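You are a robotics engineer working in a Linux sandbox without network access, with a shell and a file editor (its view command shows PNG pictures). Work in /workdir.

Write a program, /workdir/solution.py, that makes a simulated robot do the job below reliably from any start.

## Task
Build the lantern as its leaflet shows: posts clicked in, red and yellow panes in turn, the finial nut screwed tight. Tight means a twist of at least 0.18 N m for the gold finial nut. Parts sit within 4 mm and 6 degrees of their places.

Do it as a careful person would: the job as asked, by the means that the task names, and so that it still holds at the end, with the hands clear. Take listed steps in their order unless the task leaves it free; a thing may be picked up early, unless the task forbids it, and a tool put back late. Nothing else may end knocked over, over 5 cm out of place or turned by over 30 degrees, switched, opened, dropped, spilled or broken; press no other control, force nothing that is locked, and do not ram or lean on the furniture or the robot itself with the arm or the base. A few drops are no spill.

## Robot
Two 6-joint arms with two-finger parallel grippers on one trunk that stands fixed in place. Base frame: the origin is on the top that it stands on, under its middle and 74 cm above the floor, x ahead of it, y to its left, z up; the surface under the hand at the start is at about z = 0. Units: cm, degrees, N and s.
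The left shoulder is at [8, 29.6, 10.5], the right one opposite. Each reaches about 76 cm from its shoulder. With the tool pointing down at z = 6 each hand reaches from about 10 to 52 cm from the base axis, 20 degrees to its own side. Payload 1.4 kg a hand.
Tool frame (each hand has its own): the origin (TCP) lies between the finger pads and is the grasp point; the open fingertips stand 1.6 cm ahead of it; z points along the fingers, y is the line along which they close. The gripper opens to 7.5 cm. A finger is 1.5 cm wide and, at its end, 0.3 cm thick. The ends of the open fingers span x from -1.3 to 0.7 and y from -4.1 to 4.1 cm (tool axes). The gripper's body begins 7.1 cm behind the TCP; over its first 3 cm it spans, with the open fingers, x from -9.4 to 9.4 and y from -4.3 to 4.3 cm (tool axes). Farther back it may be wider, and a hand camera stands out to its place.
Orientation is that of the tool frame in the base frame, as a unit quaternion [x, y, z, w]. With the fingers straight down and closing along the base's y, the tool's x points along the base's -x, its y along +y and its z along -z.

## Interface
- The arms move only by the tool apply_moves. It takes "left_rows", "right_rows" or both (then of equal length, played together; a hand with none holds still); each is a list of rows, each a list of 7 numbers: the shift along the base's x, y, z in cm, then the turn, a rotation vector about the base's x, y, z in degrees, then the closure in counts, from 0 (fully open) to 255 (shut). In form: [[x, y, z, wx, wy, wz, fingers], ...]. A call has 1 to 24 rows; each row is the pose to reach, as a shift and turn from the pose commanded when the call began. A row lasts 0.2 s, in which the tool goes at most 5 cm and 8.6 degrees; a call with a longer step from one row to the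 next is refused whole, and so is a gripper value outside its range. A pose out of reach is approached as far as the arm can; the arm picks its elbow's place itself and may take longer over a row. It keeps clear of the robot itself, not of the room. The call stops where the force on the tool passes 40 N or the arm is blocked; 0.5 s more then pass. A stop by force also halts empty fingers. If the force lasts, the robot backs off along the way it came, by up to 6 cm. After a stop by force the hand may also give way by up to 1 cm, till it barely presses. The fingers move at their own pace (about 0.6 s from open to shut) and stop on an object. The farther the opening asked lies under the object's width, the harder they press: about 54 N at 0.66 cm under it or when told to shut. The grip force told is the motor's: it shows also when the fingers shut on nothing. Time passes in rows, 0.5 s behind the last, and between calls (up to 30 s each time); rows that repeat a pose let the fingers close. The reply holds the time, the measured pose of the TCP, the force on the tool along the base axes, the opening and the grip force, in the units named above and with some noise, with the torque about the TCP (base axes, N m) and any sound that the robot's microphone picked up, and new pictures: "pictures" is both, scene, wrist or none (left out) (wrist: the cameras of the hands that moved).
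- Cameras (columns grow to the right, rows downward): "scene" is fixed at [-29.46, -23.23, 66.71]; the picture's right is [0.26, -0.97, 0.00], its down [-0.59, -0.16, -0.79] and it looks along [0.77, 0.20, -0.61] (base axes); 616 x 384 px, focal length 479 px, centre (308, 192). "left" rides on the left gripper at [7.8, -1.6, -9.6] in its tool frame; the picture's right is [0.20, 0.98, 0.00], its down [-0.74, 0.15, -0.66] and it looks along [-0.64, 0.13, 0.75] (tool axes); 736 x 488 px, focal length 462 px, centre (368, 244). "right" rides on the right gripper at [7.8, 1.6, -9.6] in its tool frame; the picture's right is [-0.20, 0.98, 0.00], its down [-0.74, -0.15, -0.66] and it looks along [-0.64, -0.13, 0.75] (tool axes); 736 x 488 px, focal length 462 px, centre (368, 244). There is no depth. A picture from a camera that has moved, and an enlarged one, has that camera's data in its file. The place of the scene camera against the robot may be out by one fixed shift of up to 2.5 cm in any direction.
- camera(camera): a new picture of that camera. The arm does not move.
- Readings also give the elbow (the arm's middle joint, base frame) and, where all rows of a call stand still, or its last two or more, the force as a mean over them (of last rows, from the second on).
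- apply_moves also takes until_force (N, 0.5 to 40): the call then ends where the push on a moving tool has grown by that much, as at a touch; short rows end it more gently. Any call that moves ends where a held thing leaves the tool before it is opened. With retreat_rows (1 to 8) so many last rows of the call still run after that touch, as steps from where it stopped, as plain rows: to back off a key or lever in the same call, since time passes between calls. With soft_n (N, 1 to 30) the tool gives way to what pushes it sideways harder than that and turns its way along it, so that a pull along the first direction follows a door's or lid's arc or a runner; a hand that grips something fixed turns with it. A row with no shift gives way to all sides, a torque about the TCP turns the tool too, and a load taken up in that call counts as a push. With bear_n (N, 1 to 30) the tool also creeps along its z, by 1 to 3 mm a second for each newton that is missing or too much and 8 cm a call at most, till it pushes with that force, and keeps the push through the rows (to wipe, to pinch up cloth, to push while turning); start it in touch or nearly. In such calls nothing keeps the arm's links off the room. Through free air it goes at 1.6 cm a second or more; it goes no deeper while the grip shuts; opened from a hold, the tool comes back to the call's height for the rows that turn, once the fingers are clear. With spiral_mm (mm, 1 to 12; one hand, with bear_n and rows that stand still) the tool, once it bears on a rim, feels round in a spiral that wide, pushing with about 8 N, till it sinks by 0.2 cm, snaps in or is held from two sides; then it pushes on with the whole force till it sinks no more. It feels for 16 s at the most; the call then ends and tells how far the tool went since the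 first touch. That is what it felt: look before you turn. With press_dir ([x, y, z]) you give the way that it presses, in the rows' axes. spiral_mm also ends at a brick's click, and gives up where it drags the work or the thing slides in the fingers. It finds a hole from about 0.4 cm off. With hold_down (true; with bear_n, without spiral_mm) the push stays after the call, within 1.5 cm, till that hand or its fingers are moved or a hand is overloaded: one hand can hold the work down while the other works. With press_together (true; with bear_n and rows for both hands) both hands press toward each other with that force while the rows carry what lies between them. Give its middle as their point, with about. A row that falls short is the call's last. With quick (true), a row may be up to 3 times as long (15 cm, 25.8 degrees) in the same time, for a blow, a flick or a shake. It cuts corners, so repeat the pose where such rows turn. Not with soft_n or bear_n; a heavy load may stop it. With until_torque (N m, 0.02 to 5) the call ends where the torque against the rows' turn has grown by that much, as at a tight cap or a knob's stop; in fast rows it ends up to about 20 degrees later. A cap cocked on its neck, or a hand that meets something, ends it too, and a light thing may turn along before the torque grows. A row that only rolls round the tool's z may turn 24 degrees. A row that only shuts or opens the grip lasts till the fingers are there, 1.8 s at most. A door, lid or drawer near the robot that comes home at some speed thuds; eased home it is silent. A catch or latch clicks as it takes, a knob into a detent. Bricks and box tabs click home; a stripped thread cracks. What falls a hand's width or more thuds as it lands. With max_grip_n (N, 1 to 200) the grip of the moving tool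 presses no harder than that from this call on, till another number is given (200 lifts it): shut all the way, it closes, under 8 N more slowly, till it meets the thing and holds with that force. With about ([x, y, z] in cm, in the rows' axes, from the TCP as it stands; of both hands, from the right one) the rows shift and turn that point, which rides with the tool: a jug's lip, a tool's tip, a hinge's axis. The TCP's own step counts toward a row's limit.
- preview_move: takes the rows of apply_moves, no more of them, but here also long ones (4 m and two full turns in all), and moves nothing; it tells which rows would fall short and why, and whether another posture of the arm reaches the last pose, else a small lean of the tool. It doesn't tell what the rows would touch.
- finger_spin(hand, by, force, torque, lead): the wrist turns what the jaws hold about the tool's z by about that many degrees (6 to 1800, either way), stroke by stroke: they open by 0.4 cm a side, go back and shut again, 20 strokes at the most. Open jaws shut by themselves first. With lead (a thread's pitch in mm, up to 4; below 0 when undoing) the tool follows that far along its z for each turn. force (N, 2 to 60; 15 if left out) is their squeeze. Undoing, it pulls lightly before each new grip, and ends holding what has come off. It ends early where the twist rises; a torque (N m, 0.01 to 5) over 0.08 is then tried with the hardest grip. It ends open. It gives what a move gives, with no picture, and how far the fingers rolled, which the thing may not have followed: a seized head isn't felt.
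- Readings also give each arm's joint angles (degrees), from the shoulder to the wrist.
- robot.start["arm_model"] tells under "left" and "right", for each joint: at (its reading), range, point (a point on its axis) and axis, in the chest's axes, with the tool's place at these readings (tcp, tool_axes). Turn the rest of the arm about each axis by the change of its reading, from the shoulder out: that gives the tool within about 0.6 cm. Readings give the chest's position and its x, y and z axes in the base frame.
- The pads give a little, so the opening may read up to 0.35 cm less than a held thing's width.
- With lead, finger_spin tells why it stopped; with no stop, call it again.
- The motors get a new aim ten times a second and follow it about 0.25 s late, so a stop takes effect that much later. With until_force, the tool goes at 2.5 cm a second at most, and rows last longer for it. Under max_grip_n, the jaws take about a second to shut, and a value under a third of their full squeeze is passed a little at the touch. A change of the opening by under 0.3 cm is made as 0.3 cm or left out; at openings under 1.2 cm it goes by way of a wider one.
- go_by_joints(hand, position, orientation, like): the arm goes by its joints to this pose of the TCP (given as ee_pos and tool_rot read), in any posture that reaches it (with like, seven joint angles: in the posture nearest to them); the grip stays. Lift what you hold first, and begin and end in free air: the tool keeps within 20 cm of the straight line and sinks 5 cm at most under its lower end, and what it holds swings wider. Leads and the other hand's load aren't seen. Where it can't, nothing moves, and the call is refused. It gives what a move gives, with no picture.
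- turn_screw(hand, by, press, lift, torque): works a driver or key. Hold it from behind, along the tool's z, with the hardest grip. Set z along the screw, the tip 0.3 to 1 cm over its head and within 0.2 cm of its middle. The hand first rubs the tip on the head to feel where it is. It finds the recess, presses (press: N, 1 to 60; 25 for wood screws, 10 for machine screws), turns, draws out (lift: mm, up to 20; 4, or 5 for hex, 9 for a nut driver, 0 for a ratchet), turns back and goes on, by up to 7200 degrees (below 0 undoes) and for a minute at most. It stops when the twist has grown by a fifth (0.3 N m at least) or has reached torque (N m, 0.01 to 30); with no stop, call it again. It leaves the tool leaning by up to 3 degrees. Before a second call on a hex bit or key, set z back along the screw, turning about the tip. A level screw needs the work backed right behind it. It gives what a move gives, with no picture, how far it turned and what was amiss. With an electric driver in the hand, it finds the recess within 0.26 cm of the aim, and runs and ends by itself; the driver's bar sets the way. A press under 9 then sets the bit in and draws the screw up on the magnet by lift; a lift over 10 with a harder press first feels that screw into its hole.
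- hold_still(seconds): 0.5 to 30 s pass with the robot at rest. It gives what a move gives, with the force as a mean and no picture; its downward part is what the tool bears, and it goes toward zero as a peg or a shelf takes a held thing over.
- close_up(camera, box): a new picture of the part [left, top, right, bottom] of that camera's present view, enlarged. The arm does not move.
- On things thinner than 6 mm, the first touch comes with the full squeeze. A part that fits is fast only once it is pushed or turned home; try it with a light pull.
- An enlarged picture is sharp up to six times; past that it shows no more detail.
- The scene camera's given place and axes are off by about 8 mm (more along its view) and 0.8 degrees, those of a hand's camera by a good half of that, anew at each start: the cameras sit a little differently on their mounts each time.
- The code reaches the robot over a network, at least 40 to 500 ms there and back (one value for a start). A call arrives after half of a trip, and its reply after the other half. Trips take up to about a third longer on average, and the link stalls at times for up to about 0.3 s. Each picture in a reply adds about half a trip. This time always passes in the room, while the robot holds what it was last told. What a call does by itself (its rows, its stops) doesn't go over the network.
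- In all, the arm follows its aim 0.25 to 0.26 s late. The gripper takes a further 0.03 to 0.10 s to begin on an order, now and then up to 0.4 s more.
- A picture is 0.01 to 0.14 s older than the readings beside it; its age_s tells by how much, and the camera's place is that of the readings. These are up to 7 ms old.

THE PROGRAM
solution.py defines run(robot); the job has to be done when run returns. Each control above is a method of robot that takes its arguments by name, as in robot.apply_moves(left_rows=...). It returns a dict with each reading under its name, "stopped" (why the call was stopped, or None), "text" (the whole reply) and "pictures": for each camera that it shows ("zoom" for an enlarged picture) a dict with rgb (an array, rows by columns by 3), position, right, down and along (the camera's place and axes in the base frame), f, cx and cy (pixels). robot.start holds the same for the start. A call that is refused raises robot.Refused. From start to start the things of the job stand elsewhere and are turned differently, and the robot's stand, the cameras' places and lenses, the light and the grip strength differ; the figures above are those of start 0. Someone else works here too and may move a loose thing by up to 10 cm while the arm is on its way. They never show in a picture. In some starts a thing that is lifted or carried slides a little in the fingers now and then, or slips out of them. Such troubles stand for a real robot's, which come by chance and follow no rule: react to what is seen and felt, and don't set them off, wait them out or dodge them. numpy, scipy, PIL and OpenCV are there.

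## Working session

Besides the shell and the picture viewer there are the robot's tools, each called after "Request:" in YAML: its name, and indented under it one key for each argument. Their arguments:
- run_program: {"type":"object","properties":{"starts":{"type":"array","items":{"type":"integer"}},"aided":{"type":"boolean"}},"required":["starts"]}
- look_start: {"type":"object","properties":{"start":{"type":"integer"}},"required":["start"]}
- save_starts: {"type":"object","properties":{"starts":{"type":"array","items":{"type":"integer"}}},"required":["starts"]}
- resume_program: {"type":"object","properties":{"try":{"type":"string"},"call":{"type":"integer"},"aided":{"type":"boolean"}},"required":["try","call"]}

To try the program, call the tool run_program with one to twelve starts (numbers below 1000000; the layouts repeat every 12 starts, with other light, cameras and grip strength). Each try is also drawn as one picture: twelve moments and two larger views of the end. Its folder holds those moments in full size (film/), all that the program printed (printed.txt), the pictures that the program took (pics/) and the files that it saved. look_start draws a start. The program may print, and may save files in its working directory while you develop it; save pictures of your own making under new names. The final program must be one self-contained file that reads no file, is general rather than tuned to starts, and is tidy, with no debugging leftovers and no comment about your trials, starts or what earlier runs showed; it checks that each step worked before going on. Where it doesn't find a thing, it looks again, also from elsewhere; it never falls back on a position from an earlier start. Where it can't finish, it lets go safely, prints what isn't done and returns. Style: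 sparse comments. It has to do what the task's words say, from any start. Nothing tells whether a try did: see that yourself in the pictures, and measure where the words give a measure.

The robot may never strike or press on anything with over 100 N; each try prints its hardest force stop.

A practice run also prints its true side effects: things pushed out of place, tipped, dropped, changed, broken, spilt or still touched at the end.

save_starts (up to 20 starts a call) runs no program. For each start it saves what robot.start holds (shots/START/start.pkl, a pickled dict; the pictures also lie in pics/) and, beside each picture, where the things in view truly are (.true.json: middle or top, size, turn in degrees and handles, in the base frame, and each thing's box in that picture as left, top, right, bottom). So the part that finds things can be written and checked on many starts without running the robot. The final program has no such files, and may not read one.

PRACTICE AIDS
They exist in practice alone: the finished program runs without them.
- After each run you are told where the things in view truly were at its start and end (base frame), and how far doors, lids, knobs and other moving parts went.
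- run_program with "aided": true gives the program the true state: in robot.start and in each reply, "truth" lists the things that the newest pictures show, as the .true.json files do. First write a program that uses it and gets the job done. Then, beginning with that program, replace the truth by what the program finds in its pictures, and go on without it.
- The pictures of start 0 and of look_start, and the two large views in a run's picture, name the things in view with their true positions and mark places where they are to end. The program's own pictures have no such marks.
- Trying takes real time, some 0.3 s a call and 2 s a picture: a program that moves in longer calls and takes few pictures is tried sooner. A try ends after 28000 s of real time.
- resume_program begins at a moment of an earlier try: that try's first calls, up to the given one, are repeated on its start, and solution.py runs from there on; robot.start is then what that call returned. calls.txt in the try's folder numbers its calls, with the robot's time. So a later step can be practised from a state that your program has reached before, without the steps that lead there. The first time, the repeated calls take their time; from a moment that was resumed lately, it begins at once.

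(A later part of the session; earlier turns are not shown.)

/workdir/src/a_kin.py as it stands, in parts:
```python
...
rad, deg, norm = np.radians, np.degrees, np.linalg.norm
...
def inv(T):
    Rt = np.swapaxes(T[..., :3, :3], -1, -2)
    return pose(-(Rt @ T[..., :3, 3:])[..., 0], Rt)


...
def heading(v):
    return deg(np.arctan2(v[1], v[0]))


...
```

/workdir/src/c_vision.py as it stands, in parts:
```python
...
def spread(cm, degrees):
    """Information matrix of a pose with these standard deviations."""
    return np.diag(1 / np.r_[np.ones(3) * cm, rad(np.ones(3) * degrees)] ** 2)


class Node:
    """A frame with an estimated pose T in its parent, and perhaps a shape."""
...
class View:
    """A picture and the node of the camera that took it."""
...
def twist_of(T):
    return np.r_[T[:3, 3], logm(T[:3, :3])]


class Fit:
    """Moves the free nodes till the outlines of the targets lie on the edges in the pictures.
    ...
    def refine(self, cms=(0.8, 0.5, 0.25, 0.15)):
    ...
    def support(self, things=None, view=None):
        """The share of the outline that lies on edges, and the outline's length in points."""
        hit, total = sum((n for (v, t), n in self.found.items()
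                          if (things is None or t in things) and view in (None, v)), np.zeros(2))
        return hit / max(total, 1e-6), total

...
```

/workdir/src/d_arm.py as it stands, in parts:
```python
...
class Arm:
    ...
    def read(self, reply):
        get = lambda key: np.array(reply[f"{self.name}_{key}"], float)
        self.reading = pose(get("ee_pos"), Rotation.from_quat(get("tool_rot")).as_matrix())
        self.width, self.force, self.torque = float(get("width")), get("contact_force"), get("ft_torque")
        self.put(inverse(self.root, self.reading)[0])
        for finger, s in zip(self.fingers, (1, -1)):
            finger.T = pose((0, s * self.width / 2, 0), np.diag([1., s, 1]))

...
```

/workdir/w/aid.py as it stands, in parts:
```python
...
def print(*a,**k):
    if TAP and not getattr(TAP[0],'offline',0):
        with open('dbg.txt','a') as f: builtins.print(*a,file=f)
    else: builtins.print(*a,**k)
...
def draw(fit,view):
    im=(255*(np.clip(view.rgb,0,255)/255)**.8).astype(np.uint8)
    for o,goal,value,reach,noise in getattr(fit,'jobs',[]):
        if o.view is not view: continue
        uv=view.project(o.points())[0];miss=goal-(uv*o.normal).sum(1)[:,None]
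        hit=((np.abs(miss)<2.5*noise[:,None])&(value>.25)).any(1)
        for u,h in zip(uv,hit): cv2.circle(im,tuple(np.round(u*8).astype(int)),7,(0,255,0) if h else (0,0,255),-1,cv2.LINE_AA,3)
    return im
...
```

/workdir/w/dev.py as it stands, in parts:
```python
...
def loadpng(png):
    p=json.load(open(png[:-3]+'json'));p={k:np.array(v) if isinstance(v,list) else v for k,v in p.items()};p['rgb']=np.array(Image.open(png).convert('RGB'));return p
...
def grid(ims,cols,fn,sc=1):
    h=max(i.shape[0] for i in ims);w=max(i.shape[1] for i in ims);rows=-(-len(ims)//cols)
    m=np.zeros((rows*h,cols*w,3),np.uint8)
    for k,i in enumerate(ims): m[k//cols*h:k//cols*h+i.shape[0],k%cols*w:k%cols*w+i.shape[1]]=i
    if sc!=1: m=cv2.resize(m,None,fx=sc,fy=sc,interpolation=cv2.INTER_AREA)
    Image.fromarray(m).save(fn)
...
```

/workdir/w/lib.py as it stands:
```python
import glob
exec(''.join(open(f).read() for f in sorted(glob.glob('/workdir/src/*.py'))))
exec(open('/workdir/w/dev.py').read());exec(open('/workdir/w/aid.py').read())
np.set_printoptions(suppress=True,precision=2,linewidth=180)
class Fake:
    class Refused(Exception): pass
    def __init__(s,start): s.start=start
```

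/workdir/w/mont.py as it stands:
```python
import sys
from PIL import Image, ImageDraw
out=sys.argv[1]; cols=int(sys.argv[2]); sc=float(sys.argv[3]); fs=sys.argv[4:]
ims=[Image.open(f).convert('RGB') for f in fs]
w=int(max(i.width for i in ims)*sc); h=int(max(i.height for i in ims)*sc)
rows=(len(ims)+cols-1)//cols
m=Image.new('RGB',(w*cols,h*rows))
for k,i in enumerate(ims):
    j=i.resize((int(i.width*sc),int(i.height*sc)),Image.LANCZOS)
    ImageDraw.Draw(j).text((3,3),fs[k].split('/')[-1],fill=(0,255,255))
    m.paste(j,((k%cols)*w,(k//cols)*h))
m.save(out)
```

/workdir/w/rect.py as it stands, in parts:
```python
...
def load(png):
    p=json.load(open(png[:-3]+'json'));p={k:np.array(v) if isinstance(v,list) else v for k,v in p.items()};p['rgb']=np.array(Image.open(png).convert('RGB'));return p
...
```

```bash
cd /workdir; R=runs/012_start7; ls $R | grep -v '^[fk]0' ; wc $R/printed.txt; grep -v 'pre \|at [a-z]\|closed\|lifted\|open ' $R/printed.txt | cut -c1-175 | sed -n '14,150p'
```

```text
calls.txt
film
film.png
pics
printed.txt
solution.py
  235  3939 24190 runs/012_start7/printed.txt
  [56] done ring: 0.95:62/0.89:18 all 0.94:81 | 0.97:408/1.00:74 all 0.97:482 palm(1.4,0.1) palm(2.5,0.3) base(1.9,0.1) ring(3.4,1.1)
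  seated [0.09 0.02 0.17] 1.6 ([-0.2, 0.4, 0.2], [32.1, -11.1, 4.8], 10.0, 0, [2.6, 7.0]) ([32.0, -11.0, 7.2], -90.0)
post [ 31.8 -17.9   1.4] 12.1 right 25.0
  watch 88 198 1.0 4.7 13.7 [ 0.4  -0.73 -0.55] 0.83
  [72] over post: 0.93:202/0.85:78 all 0.77:378 | 0.94:171/0.45:36 all 0.87:289 palm(1.6,0.6) palm(4.1,0.7) base(1.4,0.1) post(0.5,0.4)
  [77] hover post: 0.91:228/0.92:85 all 0.79:436 | 0.94:167/0.87:33 all 0.93:280 palm(1.4,0.2) palm(1.0,0.1) base(0.4,0.1) post(0.4,0.5)
  miss [ 0.01  0.16 -0.03] tilt 0.5 ([-0.2, 0.3, 0.0], [32.0, -18.4, 7.5], -151.0, 0, [3.0, 12.0])
  [82] hover post: 0.95:230/0.89:81 all 0.79:438 | 0.95:167/0.79:33 all 0.93:282 palm(0.4,0.1) palm(0.2,0.0) base(0.2,0.1) post(0.3,0.1)
  miss [-0.06  0.02 -0.09] tilt 0.2 ([-0.2, 0.2, 0.1], [32.1, -18.2, 7.5], -151.0, 1, [3.0, 12.0])
  [83] down 0.7 at [-0.07 -0.04  0.65] right lag [-0.5 -0.1 -0.5] F [1.7 1.5 2.1] tq [-0.04  0.04 -0.03] w 1.26 []
  [84] down 0.2 at [-0.05 -0.09  0.25] right lag [-0.4 -0.5  0.5] F [2.1 0.8 1.6] tq [-0.04  0.02 -0.01] w 1.26 []
  [85] down -0.1 at [-0.02 -0.09  0.1 ] right lag [-0.3 -0.6  2. ] F [1.3 0.9 8.1] tq [-0.08  0.16 -0.04] w 1.26 []
  [86] down -0.4 at [-0.05 -0.1  -0.07] right lag [-0.5 -0.8  3.3] F [-1.8 -0.8 13.9] tq [0.12 0.18 0.02] w 1.26 ['heard: snap']
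  [90] done post: 0.94:164/0.93:46 all 0.94:291 | 0.93:205/0.87:71 all 0.80:379 palm(0.5,0.1) palm(1.1,0.1) base(0.6,0.0) post(1.4,0.7)
  seated [-0.05  0.03  0.04] 0.4 ([-0.2, 0.2, 0.0], [32.0, -18.2, 5.9], -151.0, 0, [1.4, 10.4]) ([32.0, -11.0, 7.2], -90.0)
post [ 38.1 -14.3   1.4] 11.6 right 30.0
  watch 39 239 1.0 5.2 13.5 [ 0.64 -0.54 -0.55] 0.82
  [105] over post: 0.95:176/0.83:90 all 0.85:294 | 0.95:155/0.97:34 all 0.92:300 palm(1.9,0.4) palm(3.9,0.8) base(0.7,0.2) post(1.4,0.7)
  [113] hover post: 0.96:203/0.90:84 all 0.86:370 | 0.96:150/0.96:32 all 0.92:290 palm(1.2,0.8) palm(0.9,0.1) base(0.2,0.3) post(0.7,0.8)
  miss [-0.08 -0.12  0.02] tilt 0.7 ([-0.1, 0.2, 0.1], [38.4, -14.5, 7.4], -110.0, 1, [2.9, 11.9])
  [118] hover post: 0.93:205/0.89:82 all 0.84:373 | 0.96:151/0.96:30 all 0.92:291 palm(0.8,0.1) palm(0.3,0.0) base(0.3,0.0) post(0.3,0.1)
  miss [-0.11  0.04  0.01] tilt 0.1 ([-0.1, 0.2, -0.0], [38.3, -14.6, 7.5], -110.0, 0, [3.0, 12.0])
  [123] hover post: 0.95:201/0.89:82 all 0.85:371 | 0.95:153/0.96:33 all 0.92:298 palm(0.9,0.1) palm(1.0,0.1) base(0.4,0.0) post(0.2,0.1)
  miss [-0.05 -0.03 -0.14] tilt 0.1 ([-0.1, 0.2, 0.0], [38.3, -14.6, 7.6], -110.0, 0, [3.1, 12.1])
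  [124] down 0.7 at [-0.09 -0.06  0.85] right lag [-0.9 -0.8  1.5] F [-1.5 -1.7  1.4] tq [-0.03  0.03  0.  ] w 1.24 []
  [125] down 0.2 at [-0.09 -0.04  0.26] right lag [-0.8 -0.6  0.6] F [2.6 0.4 1.2] tq [-0.01  0.03  0.01] w 1.24 []
  [126] down -0.1 at [-0.03  0.    0.1 ] right lag [-0.5 -0.2  2. ] F [ 0.9 -0.1  7.1] tq [-0.13  0.19  0.01] w 1.24 []
  [127] down -0.4 at [-0.02  0.01  0.02] right lag [-0.4 -0.5  4.2] F [ 0.4 -0.7 11.7] tq [-0.18  0.22 -0.02] w 1.24 []
  [128] down -0.7 at [ 0.03  0.23 -0.  ] right lag [-0.2  1.4  7. ] F [-3.3 -1.1 14.2] tq [-0.23  0.24  0.01] w 1.24 []
  [129] down -1 at [-0.03  0.22 -0.16] right lag [-0.7  1.1  8.4] F [-2.8 -3.8 17.1] tq [-0.03  0.09 -0.02] w 1.25 ['heard: snap']
  [133] done post: 0.93:153/0.89:45 all 0.89:308 | 0.97:173/0.92:69 all 0.87:317 palm(1.0,0.1) palm(0.3,0.1) base(0.5,0.1) post(2.0,1.2)
  seated [0.01 0.02 0.06] 0.3 ([-0.1, 0.2, 0.1], [38.3, -14.6, 5.9], -109.0, 0, [1.4, 10.4]) ([32.0, -11.0, 7.2], -90.0)
post [38.1 -7.1  1.4] 11.9 left 25.0
  watch 92 96 1.0 4.0 13.2 [ 0.51  0.6  -0.62] 0.74
  [149] over post: 0.94:176/0.92:76 all 0.87:403 | 0.90:146/0.96:32 all 0.86:290 palm(1.2,0.3) palm(2.6,0.5) base(0.3,0.2) post(0.7,0.6)
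  [155] hover post: 0.90:193/0.89:76 all 0.80:460 | 0.91:141/0.94:27 all 0.85:282 palm(1.5,0.2) palm(0.5,0.2) base(0.4,0.0) post(0.1,0.2)
  miss [-0.13 -0.16  0.09] tilt 0.1 ([-0.2, 0.3, 0.0], [38.4, -7.2, 7.4], -150.0, 0, [2.9, 11.9])
  [160] hover post: 0.90:194/0.86:76 all 0.80:462 | 0.90:142/0.94:26 all 0.86:282 palm(0.9,0.1) palm(0.1,0.0) base(0.3,0.0) post(0.1,0.2)
  miss [ 0.05 -0.   -0.02] tilt 0.2 ([-0.1, 0.3, 0.0], [38.2, -7.4, 7.5], -150.0, 0, [3.0, 12.0])
  [161] down 0.7 at [-0.08  0.01  0.71] left lag [-0.5 -0.2 -0. ] F [ 1.3 -1.6  1.4] tq [ 0.07  0.08 -0.03] w 1.26 []
  [162] down 0.2 at [-0.05  0.03  0.15] left lag [-0.1 -0.1 -0.6] F [ 2.8 -3.1  1.4] tq [0.01 0.05 0.01] w 1.26 []
  [163] down -0.1 at [-0.07 -0.    0.08] left lag [-0.5 -0.3  1.8] F [ 0.7 -0.4  2.9] tq [0.08 0.12 0.03] w 1.26 []
  [164] down -0.4 at [-0.04 -0.05  0.04] left lag [-0.4 -0.1  4.4] F [ 3.2 -2.3  8.2] tq [0.18 0.09 0.05] w 1.26 []
  [165] down -0.7 at [-0.03 -0.07 -0.03] left lag [-0.6 -0.   6.8] F [ 0.3 -0.6 11.9] tq [ 0.26  0.2  -0.02] w 1.26 []
  [166] down -1 at [-0.01 -0.06 -0.13] left lag [-0.7  0.2  8.8] F [-2.1  2.4 12.5] tq [0.31 0.23 0.04] w 1.26 []
  [170] done post: 0.61:194/0.76:63 all 0.73:417 | 0.88:135/0.94:40 all 0.84:288 palm(1.8,0.2) palm(0.6,0.2) base(0.8,0.2) post(3.1,0.8)
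  seated [-0.06 -0.09 -0.54] 0.4 ([-0.1, 0.2, -0.6], [38.2, -7.4, 6.0], -149.0, 0, [1.5, 10.5]) ([32.0, -11.0, 7.2], -90.0)
post [31.9 -3.6  1.4] 12.8 left 15.0
  watch 37 50 1.0 3.4 13.3 [ 0.42  0.69 -0.58] 0.8
  [185] over post: 0.82:231/0.80:61 all 0.83:527 | 0.90:201/0.97:34 all 0.83:438 palm(1.5,0.7) palm(3.4,0.5) base(0.6,0.0) post(1.6,0.6)
  [189] hover post: 0.68:247/0.85:63 all 0.78:546 | 0.95:195/0.87:32 all 0.84:432 palm(1.3,0.1) palm(0.4,0.1) base(0.3,0.1) post(0.8,0.4)
  miss [ 0.06 -0.02  0.21] tilt 0.7 ([-0.2, 0.2, -0.2], [32.0, -3.8, 7.5], -130.0, 1, [3.0, 12.0])
  [190] down 0.7 at [-0.13 -0.04  0.61] left lag [-0.7 -0.3 -1. ] F [ 5.1 -5.4  2.1] tq [ 0.03  0.06 -0.03] w 1.26 []
  [191] down 0.2 at [-0.11 -0.04  0.03] left lag [-0.6 -0.1 -1.7] F [ 4.  -4.8  0.8] tq [ 0.03  0.04 -0.01] w 1.26 []
  [192] down -0.1 at [-0.13 -0.07 -0.09] left lag [-1.  -0.4  0.1] F [ 3.4 -4.1  3.6] tq [ 0.05  0.07 -0.03] w 1.26 []
  [193] down -0.4 at [-0.09 -0.   -0.17] left lag [-0.7  0.5  2.3] F [ 2.7 -3.1  8. ] tq [0.11 0.15 0.05] w 1.26 []
  [194] down -0.7 at [-0.08 -0.05 -0.22] left lag [-0.8  0.1  4.8] F [ 2.8 -3.5 12.1] tq [ 0.14  0.14 -0.03] w 1.26 []
  [195] down -1 at [-0.12 -0.09 -0.29] left lag [-1.4  0.1  7.2] F [ 1.3 -1.3 15.2] tq [ 0.16  0.21 -0.02] w 1.26 []
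  [199] done post: 0.67:232/0.73:59 all 0.77:518 | 0.96:189/0.82:41 all 0.84:433 palm(0.4,0.1) palm(0.2,0.1) base(0.2,0.1) post(2.1,1.2)
  seated [-0.08 -0.14 -0.99] 1.0 ([-0.2, 0.1, -1.1], [32.0, -3.8, 6.0], -128.0, 0, [1.5, 10.5]) ([32.0, -11.0, 7.2], -90.0)
post [25.6 -7.3  1.4] 12.8 left 15.0
  watch 0 1 0.0 3.2 3.7 [ 0.31  0.56 -0.77] 0.41
  [214] over post: 0.64:255/0.79:62 all 0.73:590 | 0.00:0/0.00:0 all 0.00:0 palm(2.0,0.5) palm(0.0,0.0) base(0.5,0.2) post(2.6,1.0)
  [221] hover post: 0.61:245/0.86:59 all 0.76:581 | 0.00:0/0.00:0 all 0.00:0 palm(0.6,0.1) palm(0.0,0.0) base(0.2,0.1) post(0.9,0.8)
  miss [-0.1   0.04  0.09] tilt 0.5 ([-0.1, -0.1, -0.3], [25.8, -7.3, 7.7], -160.0, 1, [3.2, 12.2])
  [225] hover post: 0.63:243/0.85:58 all 0.75:572 | 0.00:0/0.00:0 all 0.00:0 palm(0.5,0.0) palm(0.0,0.0) base(0.3,0.0) post(0.4,0.3)
  miss [ 0.   -0.12  0.1 ] tilt 0.6 ([-0.1, -0.2, -0.3], [25.7, -7.1, 7.7], -160.0, 2, [3.2, 12.2])
  [230] hover post: 0.63:238/0.87:59 all 0.76:575 | 0.00:0/0.00:0 all 0.00:0 palm(1.0,0.1) palm(0.0,0.0) base(0.6,0.2) post(0.2,0.1)
  miss [0.17 0.03 0.02] tilt 0.3 ([-0.1, -0.1, -0.3], [25.6, -7.2, 7.8], -160.0, 2, [3.3, 12.3])
  [234] hover post: 0.63:240/0.86:59 all 0.76:576 | 0.00:0/0.00:0 all 0.00:0 palm(0.3,0.2) palm(0.0,0.0) base(0.2,0.0) post(0.2,0.1)
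  miss [-0.01 -0.02  0.03] tilt 0.2 ([-0.1, -0.2, -0.3], [25.7, -7.1, 7.8], -160.0, 2, [3.3, 12.3])
  [235] down 0.7 at [-0.1   0.1   0.84] left lag [-0.9  1.2  1.4] F [ 2.1 -5.1  5. ] tq [0.1  0.07 0.01] w 1.24 []
  [236] down 0.2 at [-0.09  0.15  0.73] left lag [-1.   2.1  5.3] F [ 1.2 -2.5 13.5] tq [0.2  0.11 0.04] w 1.24 []
  [237] down -0.1 at [-0.13  0.11  0.65] left lag [-1.6  2.2  7.6] F [ 0.7 -0.1 16.3] tq [ 0.3   0.1  -0.07] w 1.24 []
  [238] down -0.4 at [ 0.01 -0.09  0.59] left lag [-0.3  0.9 10. ] F [ 0.3 -0.5 19. ] tq [ 0.35  0.16 -0.02] w 1.25 []
  [239] down -0.7 at [ 0.08 -0.58  0.52] left lag [ 0.1 -2.4 12.4] F [-1.4  0.6 19.3] tq [0.35 0.19 0.02] w 1.25 []
  [240] down -1 at [ 0.14 -0.82  0.41] left lag [ 0.4 -4.3 14.4] F [ 0.3  1.6 23.3] tq [ 0.5   0.16 -0.02] w 1.25 []
  [244] done post: 0.56:217/0.27:70 all 0.65:564 | 0.00:0/0.00:0 all 0.00:0 palm(0.6,0.1) palm(0.0,0.0) base(0.3,0.1) post(3.0,2.9)
  seated [-0.16 -1.09  0.69] 6.0 ([-0.5, 4.0, 3.3], [25.9, -12.0, 3.3], -177.0, 90, [2.4, 4.1]) ([32.0, -11.0, 7.2], -90.0)
post [ 25.7 -14.6   1.4] 11.8 left 25.0
  watch 0 1 0.0 3.3 4.2 [ 0.35  0.38 -0.86] 0.49
  [258] over post: 0.81:174/0.84:89 all 0.81:483 | 0.00:0/0.00:0 all 0.00:0 palm(0.9,0.7) palm(0.0,0.0) base(0.2,0.1) post(1.8,0.6)
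  [266] hover post: 0.31:177/0.47:84 all 0.38:495 | 0.00:0/0.00:0 all 0.00:0 palm(5.0,0.5) palm(0.0,0.0) base(2.3,0.1) post(2.5,1.1)
  miss [-1.02  1.36  0.16] tilt 3.5 ([0.0, -0.1, -1.0], [26.4, -15.4, 8.4], 164.0, 15, [3.8, 13.0])
  [271] hover post: 0.80:206/0.43:89 all 0.69:528 | 0.00:0/0.00:0 all 0.00:0 palm(3.9,0.7) palm(0.0,0.0) base(2.1,0.1) post(0.9,1.0)
  miss [ 1.35 -2.18 -0.08] tilt 5.0 ([-0.0, -0.3, -0.2], [24.5, -12.4, 7.8], 166.0, 24, [3.3, 12.3])
  [276] hover post: 0.83:183/0.58:96 all 0.75:514 | 0.00:0/0.00:0 all 0.00:0 palm(0.9,0.2) palm(0.0,0.0) base(0.5,0.2) post(1.6,0.6)
  miss [ 0.1  -0.14  0.04] tilt 0.6 ([0.1, -0.2, -0.1], [25.5, -14.2, 7.6], 165.0, 19, [3.0, 12.2])
  [281] hover post: 0.79:178/0.67:100 all 0.75:511 | 0.00:0/0.00:0 all 0.00:0 palm(0.5,0.1) palm(0.0,0.0) base(0.2,0.1) post(2.7,1.4)
  miss [ 0.08 -0.27 -0.09] tilt 1.4 ([-0.1, -0.1, -0.1], [25.7, -14.3, 7.7], 165.0, 19, [3.1, 12.2])
  [282] down 0.7 at [-0.57  1.06  0.91] left lag [-4.6  7.8  1.3] F [ 2.8 -5.2  5. ] tq [0.13 0.04 0.01] w 1.26 []
  [283] down 0.2 at [-0.57  1.06  0.81] left lag [-4.6  8.4  5.5] F [-0.2 -3.4  9.1] tq [0.32 0.15 0.  ] w 1.26 []
  [284] down -0.1 at [-0.59  1.06  0.76] left lag [-4.8  8.4  8. ] F [ 0.8 -2.8 13.4] tq [ 0.43  0.23 -0.03] w 1.26 []
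  [285] down -0.4 at [-0.56  1.03  0.67] left lag [-4.7  8.4 10.2] F [-1.7  3.8 14.2] tq [0.49 0.24 0.  ] w 1.26 []
  [286] down -0.7 at [-0.23  0.43  0.45] left lag [-2.5  4.1 11.4] F [ 1.3 -0.4 15.7] tq [ 0.55  0.29 -0.02] w 1.25 []
  [287] down -1 at [ 0.   -0.14  0.21] left lag [-0.9 -0.3 12.4] F [ 0.9 -3.2 14.1] tq [ 0.49  0.27 -0.03] w 1.25 []
  [291] done post: 0.70:195/0.08:80 all 0.61:558 | 0.00:0/0.00:0 all 0.00:0 palm(1.0,0.1) palm(0.0,0.0) base(0.9,0.1) post(1.0,0.6)
  seated [ 0.2  -0.2   0.35] 1.8 ([0.8, -4.5, 3.0], [25.0, -10.2, 3.3], 24.0, 90, [2.4, 4.2]) ([32.0, -11.0, 7.2], -90.0)
red [ 35.1 -16.3   1.4] 12.8 right 10.0
  watch 162 284 1.0 4.2 13.1 [ 0.48 -0.58 -0.65] 0.75
  [307] over red: 0.95:182/1.00:67 all 0.84:506 | 0.78:171/1.00:47 all 0.71:498 palm(2.6,0.6) palm(3.2,0.7) base(0.5,0.2) red(1.0,0.3)
  [314] hover red: 0.91:219/0.80:43 all 0.79:541 | 0.78:155/0.98:41 all 0.71:479 palm(0.9,0.3) palm(0.5,0.2) base(0.4,0.1) red(1.0,0.1)
  miss [ 0.02 -0.06  0.09] tilt 0.1 ([-0.1, -0.1, -0.0], [35.1, -16.3, 7.5], -150.0, 0, [2.9, 12.1])
  [315] down 0.7 at [0.01 0.03 0.69] right lag [ 0.   0.3 -0.1] F [1.7 1.1 1.6] tq [-0.04  0.06  0.05] w 0.34 []
  [316] down 0.2 at [-0.02  0.01  0.2 ] right lag [-0.3  0.1 -0. ] F [2.6 1.1 1.5] tq [0.05 0.07 0.  ] w 0.34 []
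  [317] down -0.1 at [-0.06 -0.01 -0.08] right lag [-0.7  0.   0.2] F [2.5 1.3 0.7] tq [-0.05  0.05  0.01] w 0.34 []
  [318] down -0.4 at [-0.03  0.   -0.35] right lag [-0.4  0.1  0.5] F [0.8 0.2 1.8] tq [-0.02  0.02  0.05] w 0.34 []
  [322] done red: 0.77:154/1.00:40 all 0.70:475 | 0.93:205/0.94:35 all 0.82:512 palm(0.2,0.1) palm(0.3,0.2) base(0.1,0.1) red(0.8,0.4)
  seated [-0.04  0.02 -0.32] 0.3 ([-0.1, 0.0, -0.1], [35.1, -16.4, 5.7], -150.0, 0, [1.1, 10.2]) ([32.0, -11.0, 7.2], -90.0)
red [35.  -5.6  1.4] 8.3 right 20.0
  watch 65 70 1.0 3.7 13.2 [-0.12 -0.85 -0.52] 0.8
  [337] over red: 0.83:176/0.98:48 all 0.77:641 | 0.93:142/0.94:53 all 0.79:324 palm(2.3,0.6) palm(2.9,0.2) base(0.6,0.1) red(0.6,0.8)
  [341] hover red: 0.74:207/0.92:35 all 0.77:657 | 0.92:138/0.97:31 all 0.76:313 palm(0.9,0.2) palm(1.4,0.1) base(0.3,0.1) red(1.3,0.4)
  miss [-0.02  0.18  0.07] tilt 0.6 ([-0.2, -0.0, -0.0], [35.1, -5.7, 7.5], -30.0, 0, [2.9, 12.0])
  [346] hover red: 0.80:195/0.94:47 all 0.77:651 | 0.93:140/0.97:36 all 0.78:317 palm(1.1,0.1) palm(0.3,0.0) base(0.2,0.0) red(0.3,0.3)
  miss [-0.16 -0.1  -0.22] tilt 0.5 ([-0.2, -0.0, -0.0], [35.2, -5.5, 7.8], -30.0, 1, [3.2, 12.3])
  [351] hover red: 0.75:209/0.92:36 all 0.76:656 | 0.92:139/0.93:27 all 0.75:308 palm(0.4,0.1) palm(0.4,0.0) base(0.1,0.1) red(0.2,0.1)
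  miss [-0.05 -0.01  0.01] tilt 0.3 ([-0.3, 0.0, -0.0], [35.2, -5.6, 7.6], -30.0, 1, [3.0, 12.1])
  [352] down 0.7 at [-0.04  0.01  0.71] right lag [-0.1  0.4  0.1] F [2.5 3.4 1.5] tq [-0.01  0.05  0.02] w 0.34 []
  [353] down 0.2 at [-0.02 -0.    0.22] right lag [0.1 0.2 0.2] F [2.  2.  2.1] tq [0.   0.03 0.03] w 0.34 []
  [354] down -0.1 at [ 0.05 -0.06 -0.05] right lag [ 0.9 -0.4  0.5] F [0.5 0.  0.7] tq [-0.04  0.   -0.04] w 0.34 []
  [355] down -0.4 at [ 0.   -0.   -0.28] right lag [0.2 0.1 1.2] F [4.2 3.4 3.7] tq [-0.07  0.02 -0.02] w 0.34 []
  [359] done red: 0.77:155/1.00:28 all 0.69:343 | 0.79:183/0.92:37 all 0.77:615 palm(0.5,0.1) palm(1.0,0.2) base(0.2,0.1) red(1.4,1.2)
  seated [ 0.06 -0.09 -0.17] 1.1 ([-0.2, -0.0, 0.1], [35.1, -5.6, 5.7], -30.0, 0, [1.1, 10.2]) ([32.0, -11.0, 7.2], -90.0)
NO PLAN red
yellow [ 38.1 -11.    1.4] 9.9 right 20.0
  watch 50 318 1.0 5.4 12.9 [ 0.71 -0.51 -0.48] 0.71
  [375] over yellow: 0.70:115/0.97:71 all 0.76:443 | 0.62:204/0.88:41 all 0.64:593 palm(4.5,1.0) palm(3.5,0.5) base(0.6,0.2) yellow(4.4,0.8)
  [383] hover yellow: 0.62:152/0.83:28 all 0.66:521 | 0.56:190/0.94:35 all 0.60:557 palm(1.1,0.3) palm(0.3,0.1) base(0.4,0.1) yellow(0.2,0.2)
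  miss [0.06 0.1  0.1 ] tilt 0.2 ([-0.2, 0.1, 0.1], [38.2, -11.1, 7.4], 90.0, 1, [2.9, 12.0])
  [388] hover yellow: 0.58:148/0.88:31 all 0.65:511 | 0.57:188/0.95:19 all 0.60:541 palm(0.3,0.2) palm(1.0,0.1) base(0.3,0.0) yellow(0.9,0.6)
  miss [-0.09  0.05 -0.1 ] tilt 0.6 ([-0.1, 0.0, 0.1], [38.3, -10.9, 7.6], 90.0, 1, [3.0, 12.2])
  [391] hover yellow: 0.57:151/0.86:28 all 0.65:518 | 0.58:189/0.89:27 all 0.60:549 palm(0.9,0.1) palm(0.7,0.1) base(0.2,0.1) yellow(1.5,0.9)
  miss [0.12 0.09 0.05] tilt 1.2 ([-0.2, -0.1, 0.1], [38.2, -10.8, 7.4], 90.0, 1, [2.8, 12.0])
  [395] hover yellow: 0.62:147/0.89:27 all 0.67:514 | 0.57:189/0.87:38 all 0.60:557 palm(0.3,0.2) palm(0.3,0.1) base(0.1,0.1) yellow(0.3,0.4)
  miss [0.03 0.04 0.02] tilt 0.4 ([-0.1, -0.1, 0.0], [38.2, -10.9, 7.5], 90.0, 3, [2.8, 12.1])
  [396] down 0.7 at [-0.08  0.01  1.04] right lag [-0.8 -0.2  3.4] F [ 2.5 -0.5  8.5] tq [ 0.07  0.1  -0.03] w 0.34 []
```

View /workdir/runs/012_start7/film.png

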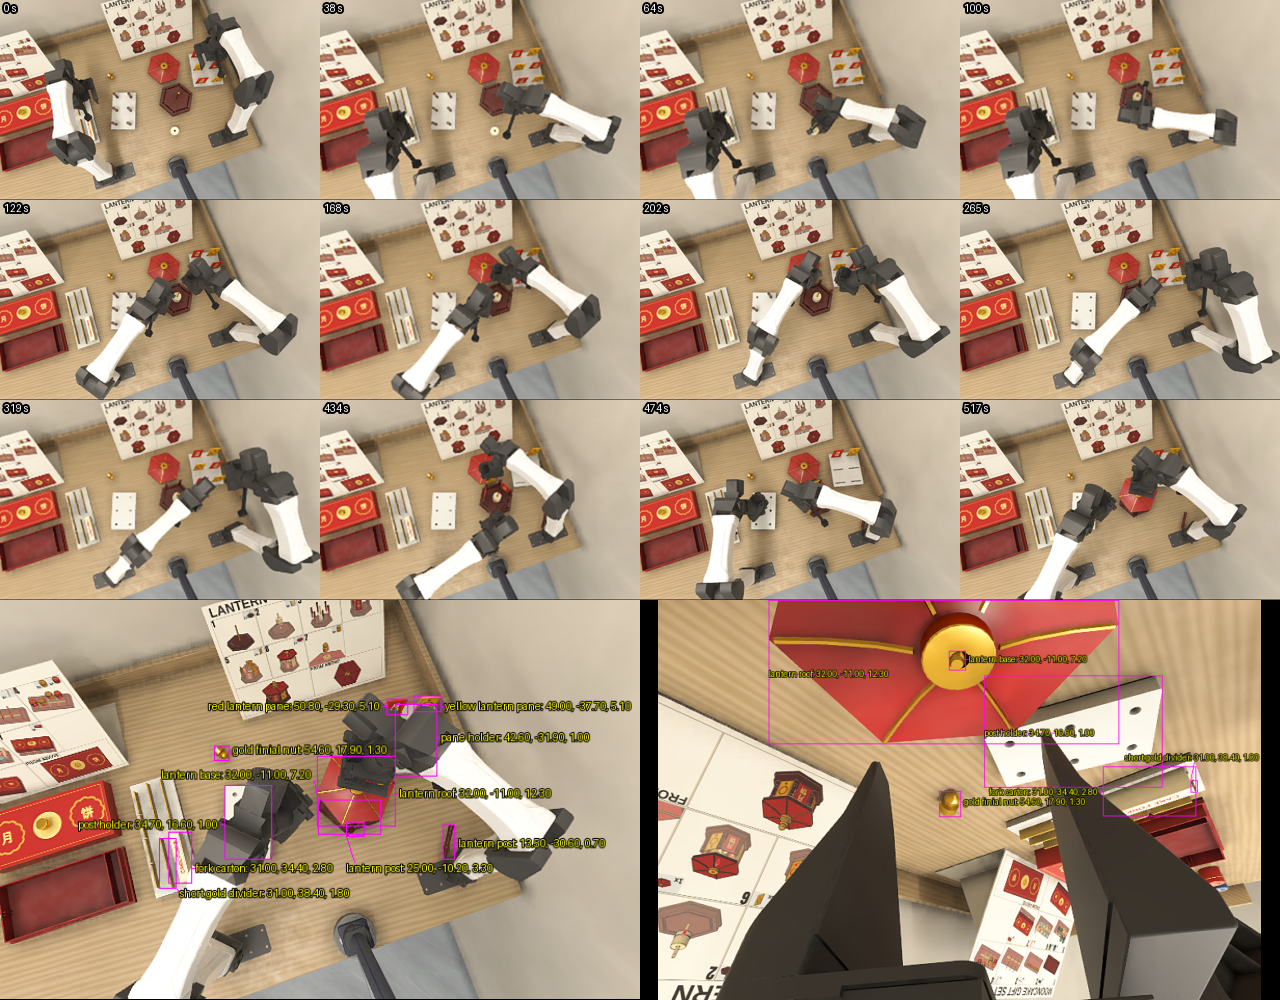

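```bash
cd /workdir && R=runs/012_start7; python3 w/mont.py w/a.png 2 1 $R/f0234_0_*.jpg $R/f0189_0_*.jpg $R/f0395_0_*.jpg $R/f0459_0_*.jpg
```

```text
(no output)
```

View /workdir/w/a.png

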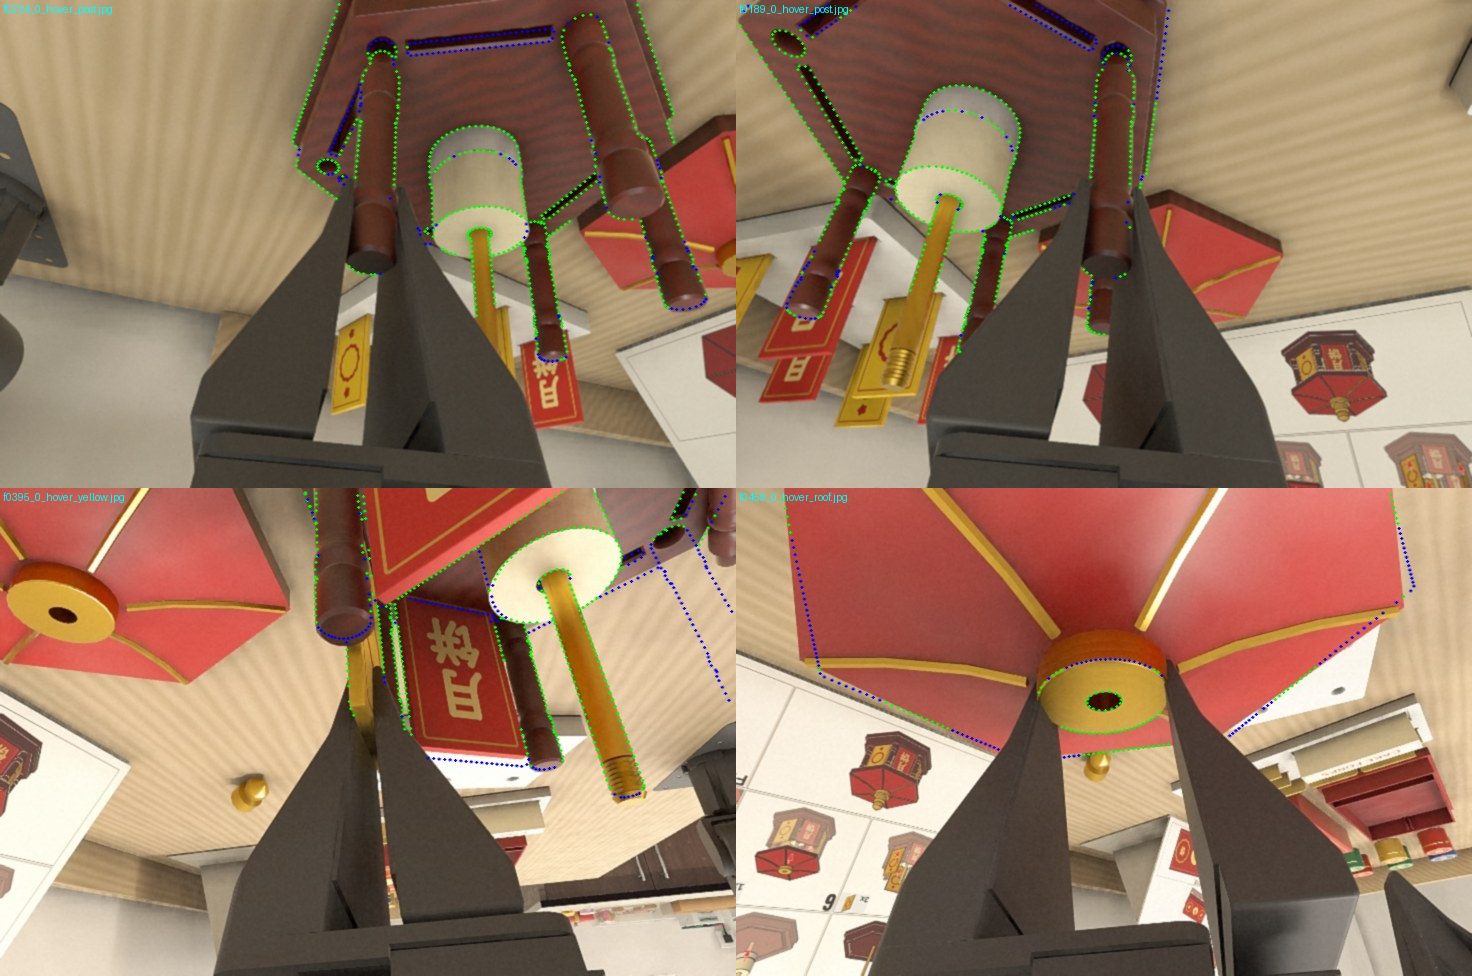

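```bash
cd /workdir && cat >> w/lib.py <<'E'
def loadfit(run,n):
    k=pickle.load(open(f'{run}/k{n:04d}.pkl','rb'));P=sorted((f for f in glob.glob(run+'/pics/*.png') if '/000_' not in f),key=lambda f:int(f.split('/')[-1].split('_')[0]))
    N=[Node(kind,T) for kind,T,_ in k['nodes']]
    for nd,(_,_,p) in zip(N,k['nodes']): nd.parent=None if p is None else N[p]
    looks=[]
    for (pos,f,i),c,T in k['looks']:
        p=loadpng(P[i-1]);assert norm(p['position']-pos)<.05,(p['position'],pos)
        looks.append((View(p,N[c]),[N[t] for t in T]))
    return Fit(looks,{N[i]:x for i,x in k['free'].items()},[N[i] for i in k['things']]),k['truth']
E
ls runs/012_start7 | grep '^k' | head -3; ls runs/012_start7/film | head; tail -3 runs/012_start7/calls.txt; ls runs/012_start7/pics | tail -3
```

```text
k0026.pkl
k0030.pkl
k0039.pkl
00_0s.png
01_38s.png
02_64s.png
03_100s.png
04_122s.png
05_168s.png
06_202s.png
07_265s.png
08_319s.png
09_434s.png
462 517.2 s apply_moves
463 517.2 s camera
464 517.4 s camera
502_left.png
503_right.json
503_right.png
```

```bash
cd /workdir && cat > w/t11.py <<'E'
exec(open('w/lib.py').read())
R='runs/012_start7';ims=[]
for n in (234,189):
    f,tr=loadfit(R,n);v,T=f.looks[0];base=[t for t in T if t.kind=='base'];hand=v.camera.parent;H0=hand.T.copy()
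    g=Fit([(v,base)],{hand:(H0,spread(1,3))},f.things).refine((.8,.5,.5,.25,.15,.15));print(g.support(),twist_of(inv(H0)@hand.T)*[10,10,10,57,57,57])
    g=Fit([(v,T)],{hand:(hand.T.copy(),spread(.0001,.0001))},f.things).refine((.15,));print([(t.kind,round(g.support([t])[0],2)) for t in T]);ims.append(draw(g,v))
    print([(t['name'],t['centre'],t['yaw'],t['tilt']) for t in tr if t['name'] in('lantern base','ring light')],base[0].place,heading(base[0].T[:3,0]))
grid(ims,2,'w/a.png')
E
python3 w/t11.py
```

```text
(np.float64(0.9711443023419589), np.float64(242.25389676829326)) [-1.89  1.61 -1.62  0.63  0.8   0.04]
[('base', np.float64(0.97)), ('ring', np.float64(0.38)), ('post', np.float64(0.0)), ('post', np.float64(0.79)), ('post', np.float64(0.86)), ('post', np.float64(0.52)), ('post', np.float64(0.84))]
[('lantern base', [32.0, -11.0, 7.2], -90.0, 0), ('ring light', [32.1, -11.1, 4.8], 10.0, 0)] [ 31.9  -10.87   0.01] -89.36749710521468
(np.float64(0.9558170947884993), np.float64(249.84569587424969)) [-2.54  0.95 -0.4  -0.21  0.86  0.26]
[('base', np.float64(0.96)), ('ring', np.float64(0.39)), ('post', np.float64(0.77)), ('post', np.float64(0.97)), ('post', np.float64(0.61)), ('post', np.float64(0.83))]
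[('lantern base', [32.0, -11.0, 7.2], -90.0, 0), ('ring light', [32.1, -11.1, 4.8], 10.0, 0)] [ 31.89 -10.8    0.01] -89.46705180308496
```

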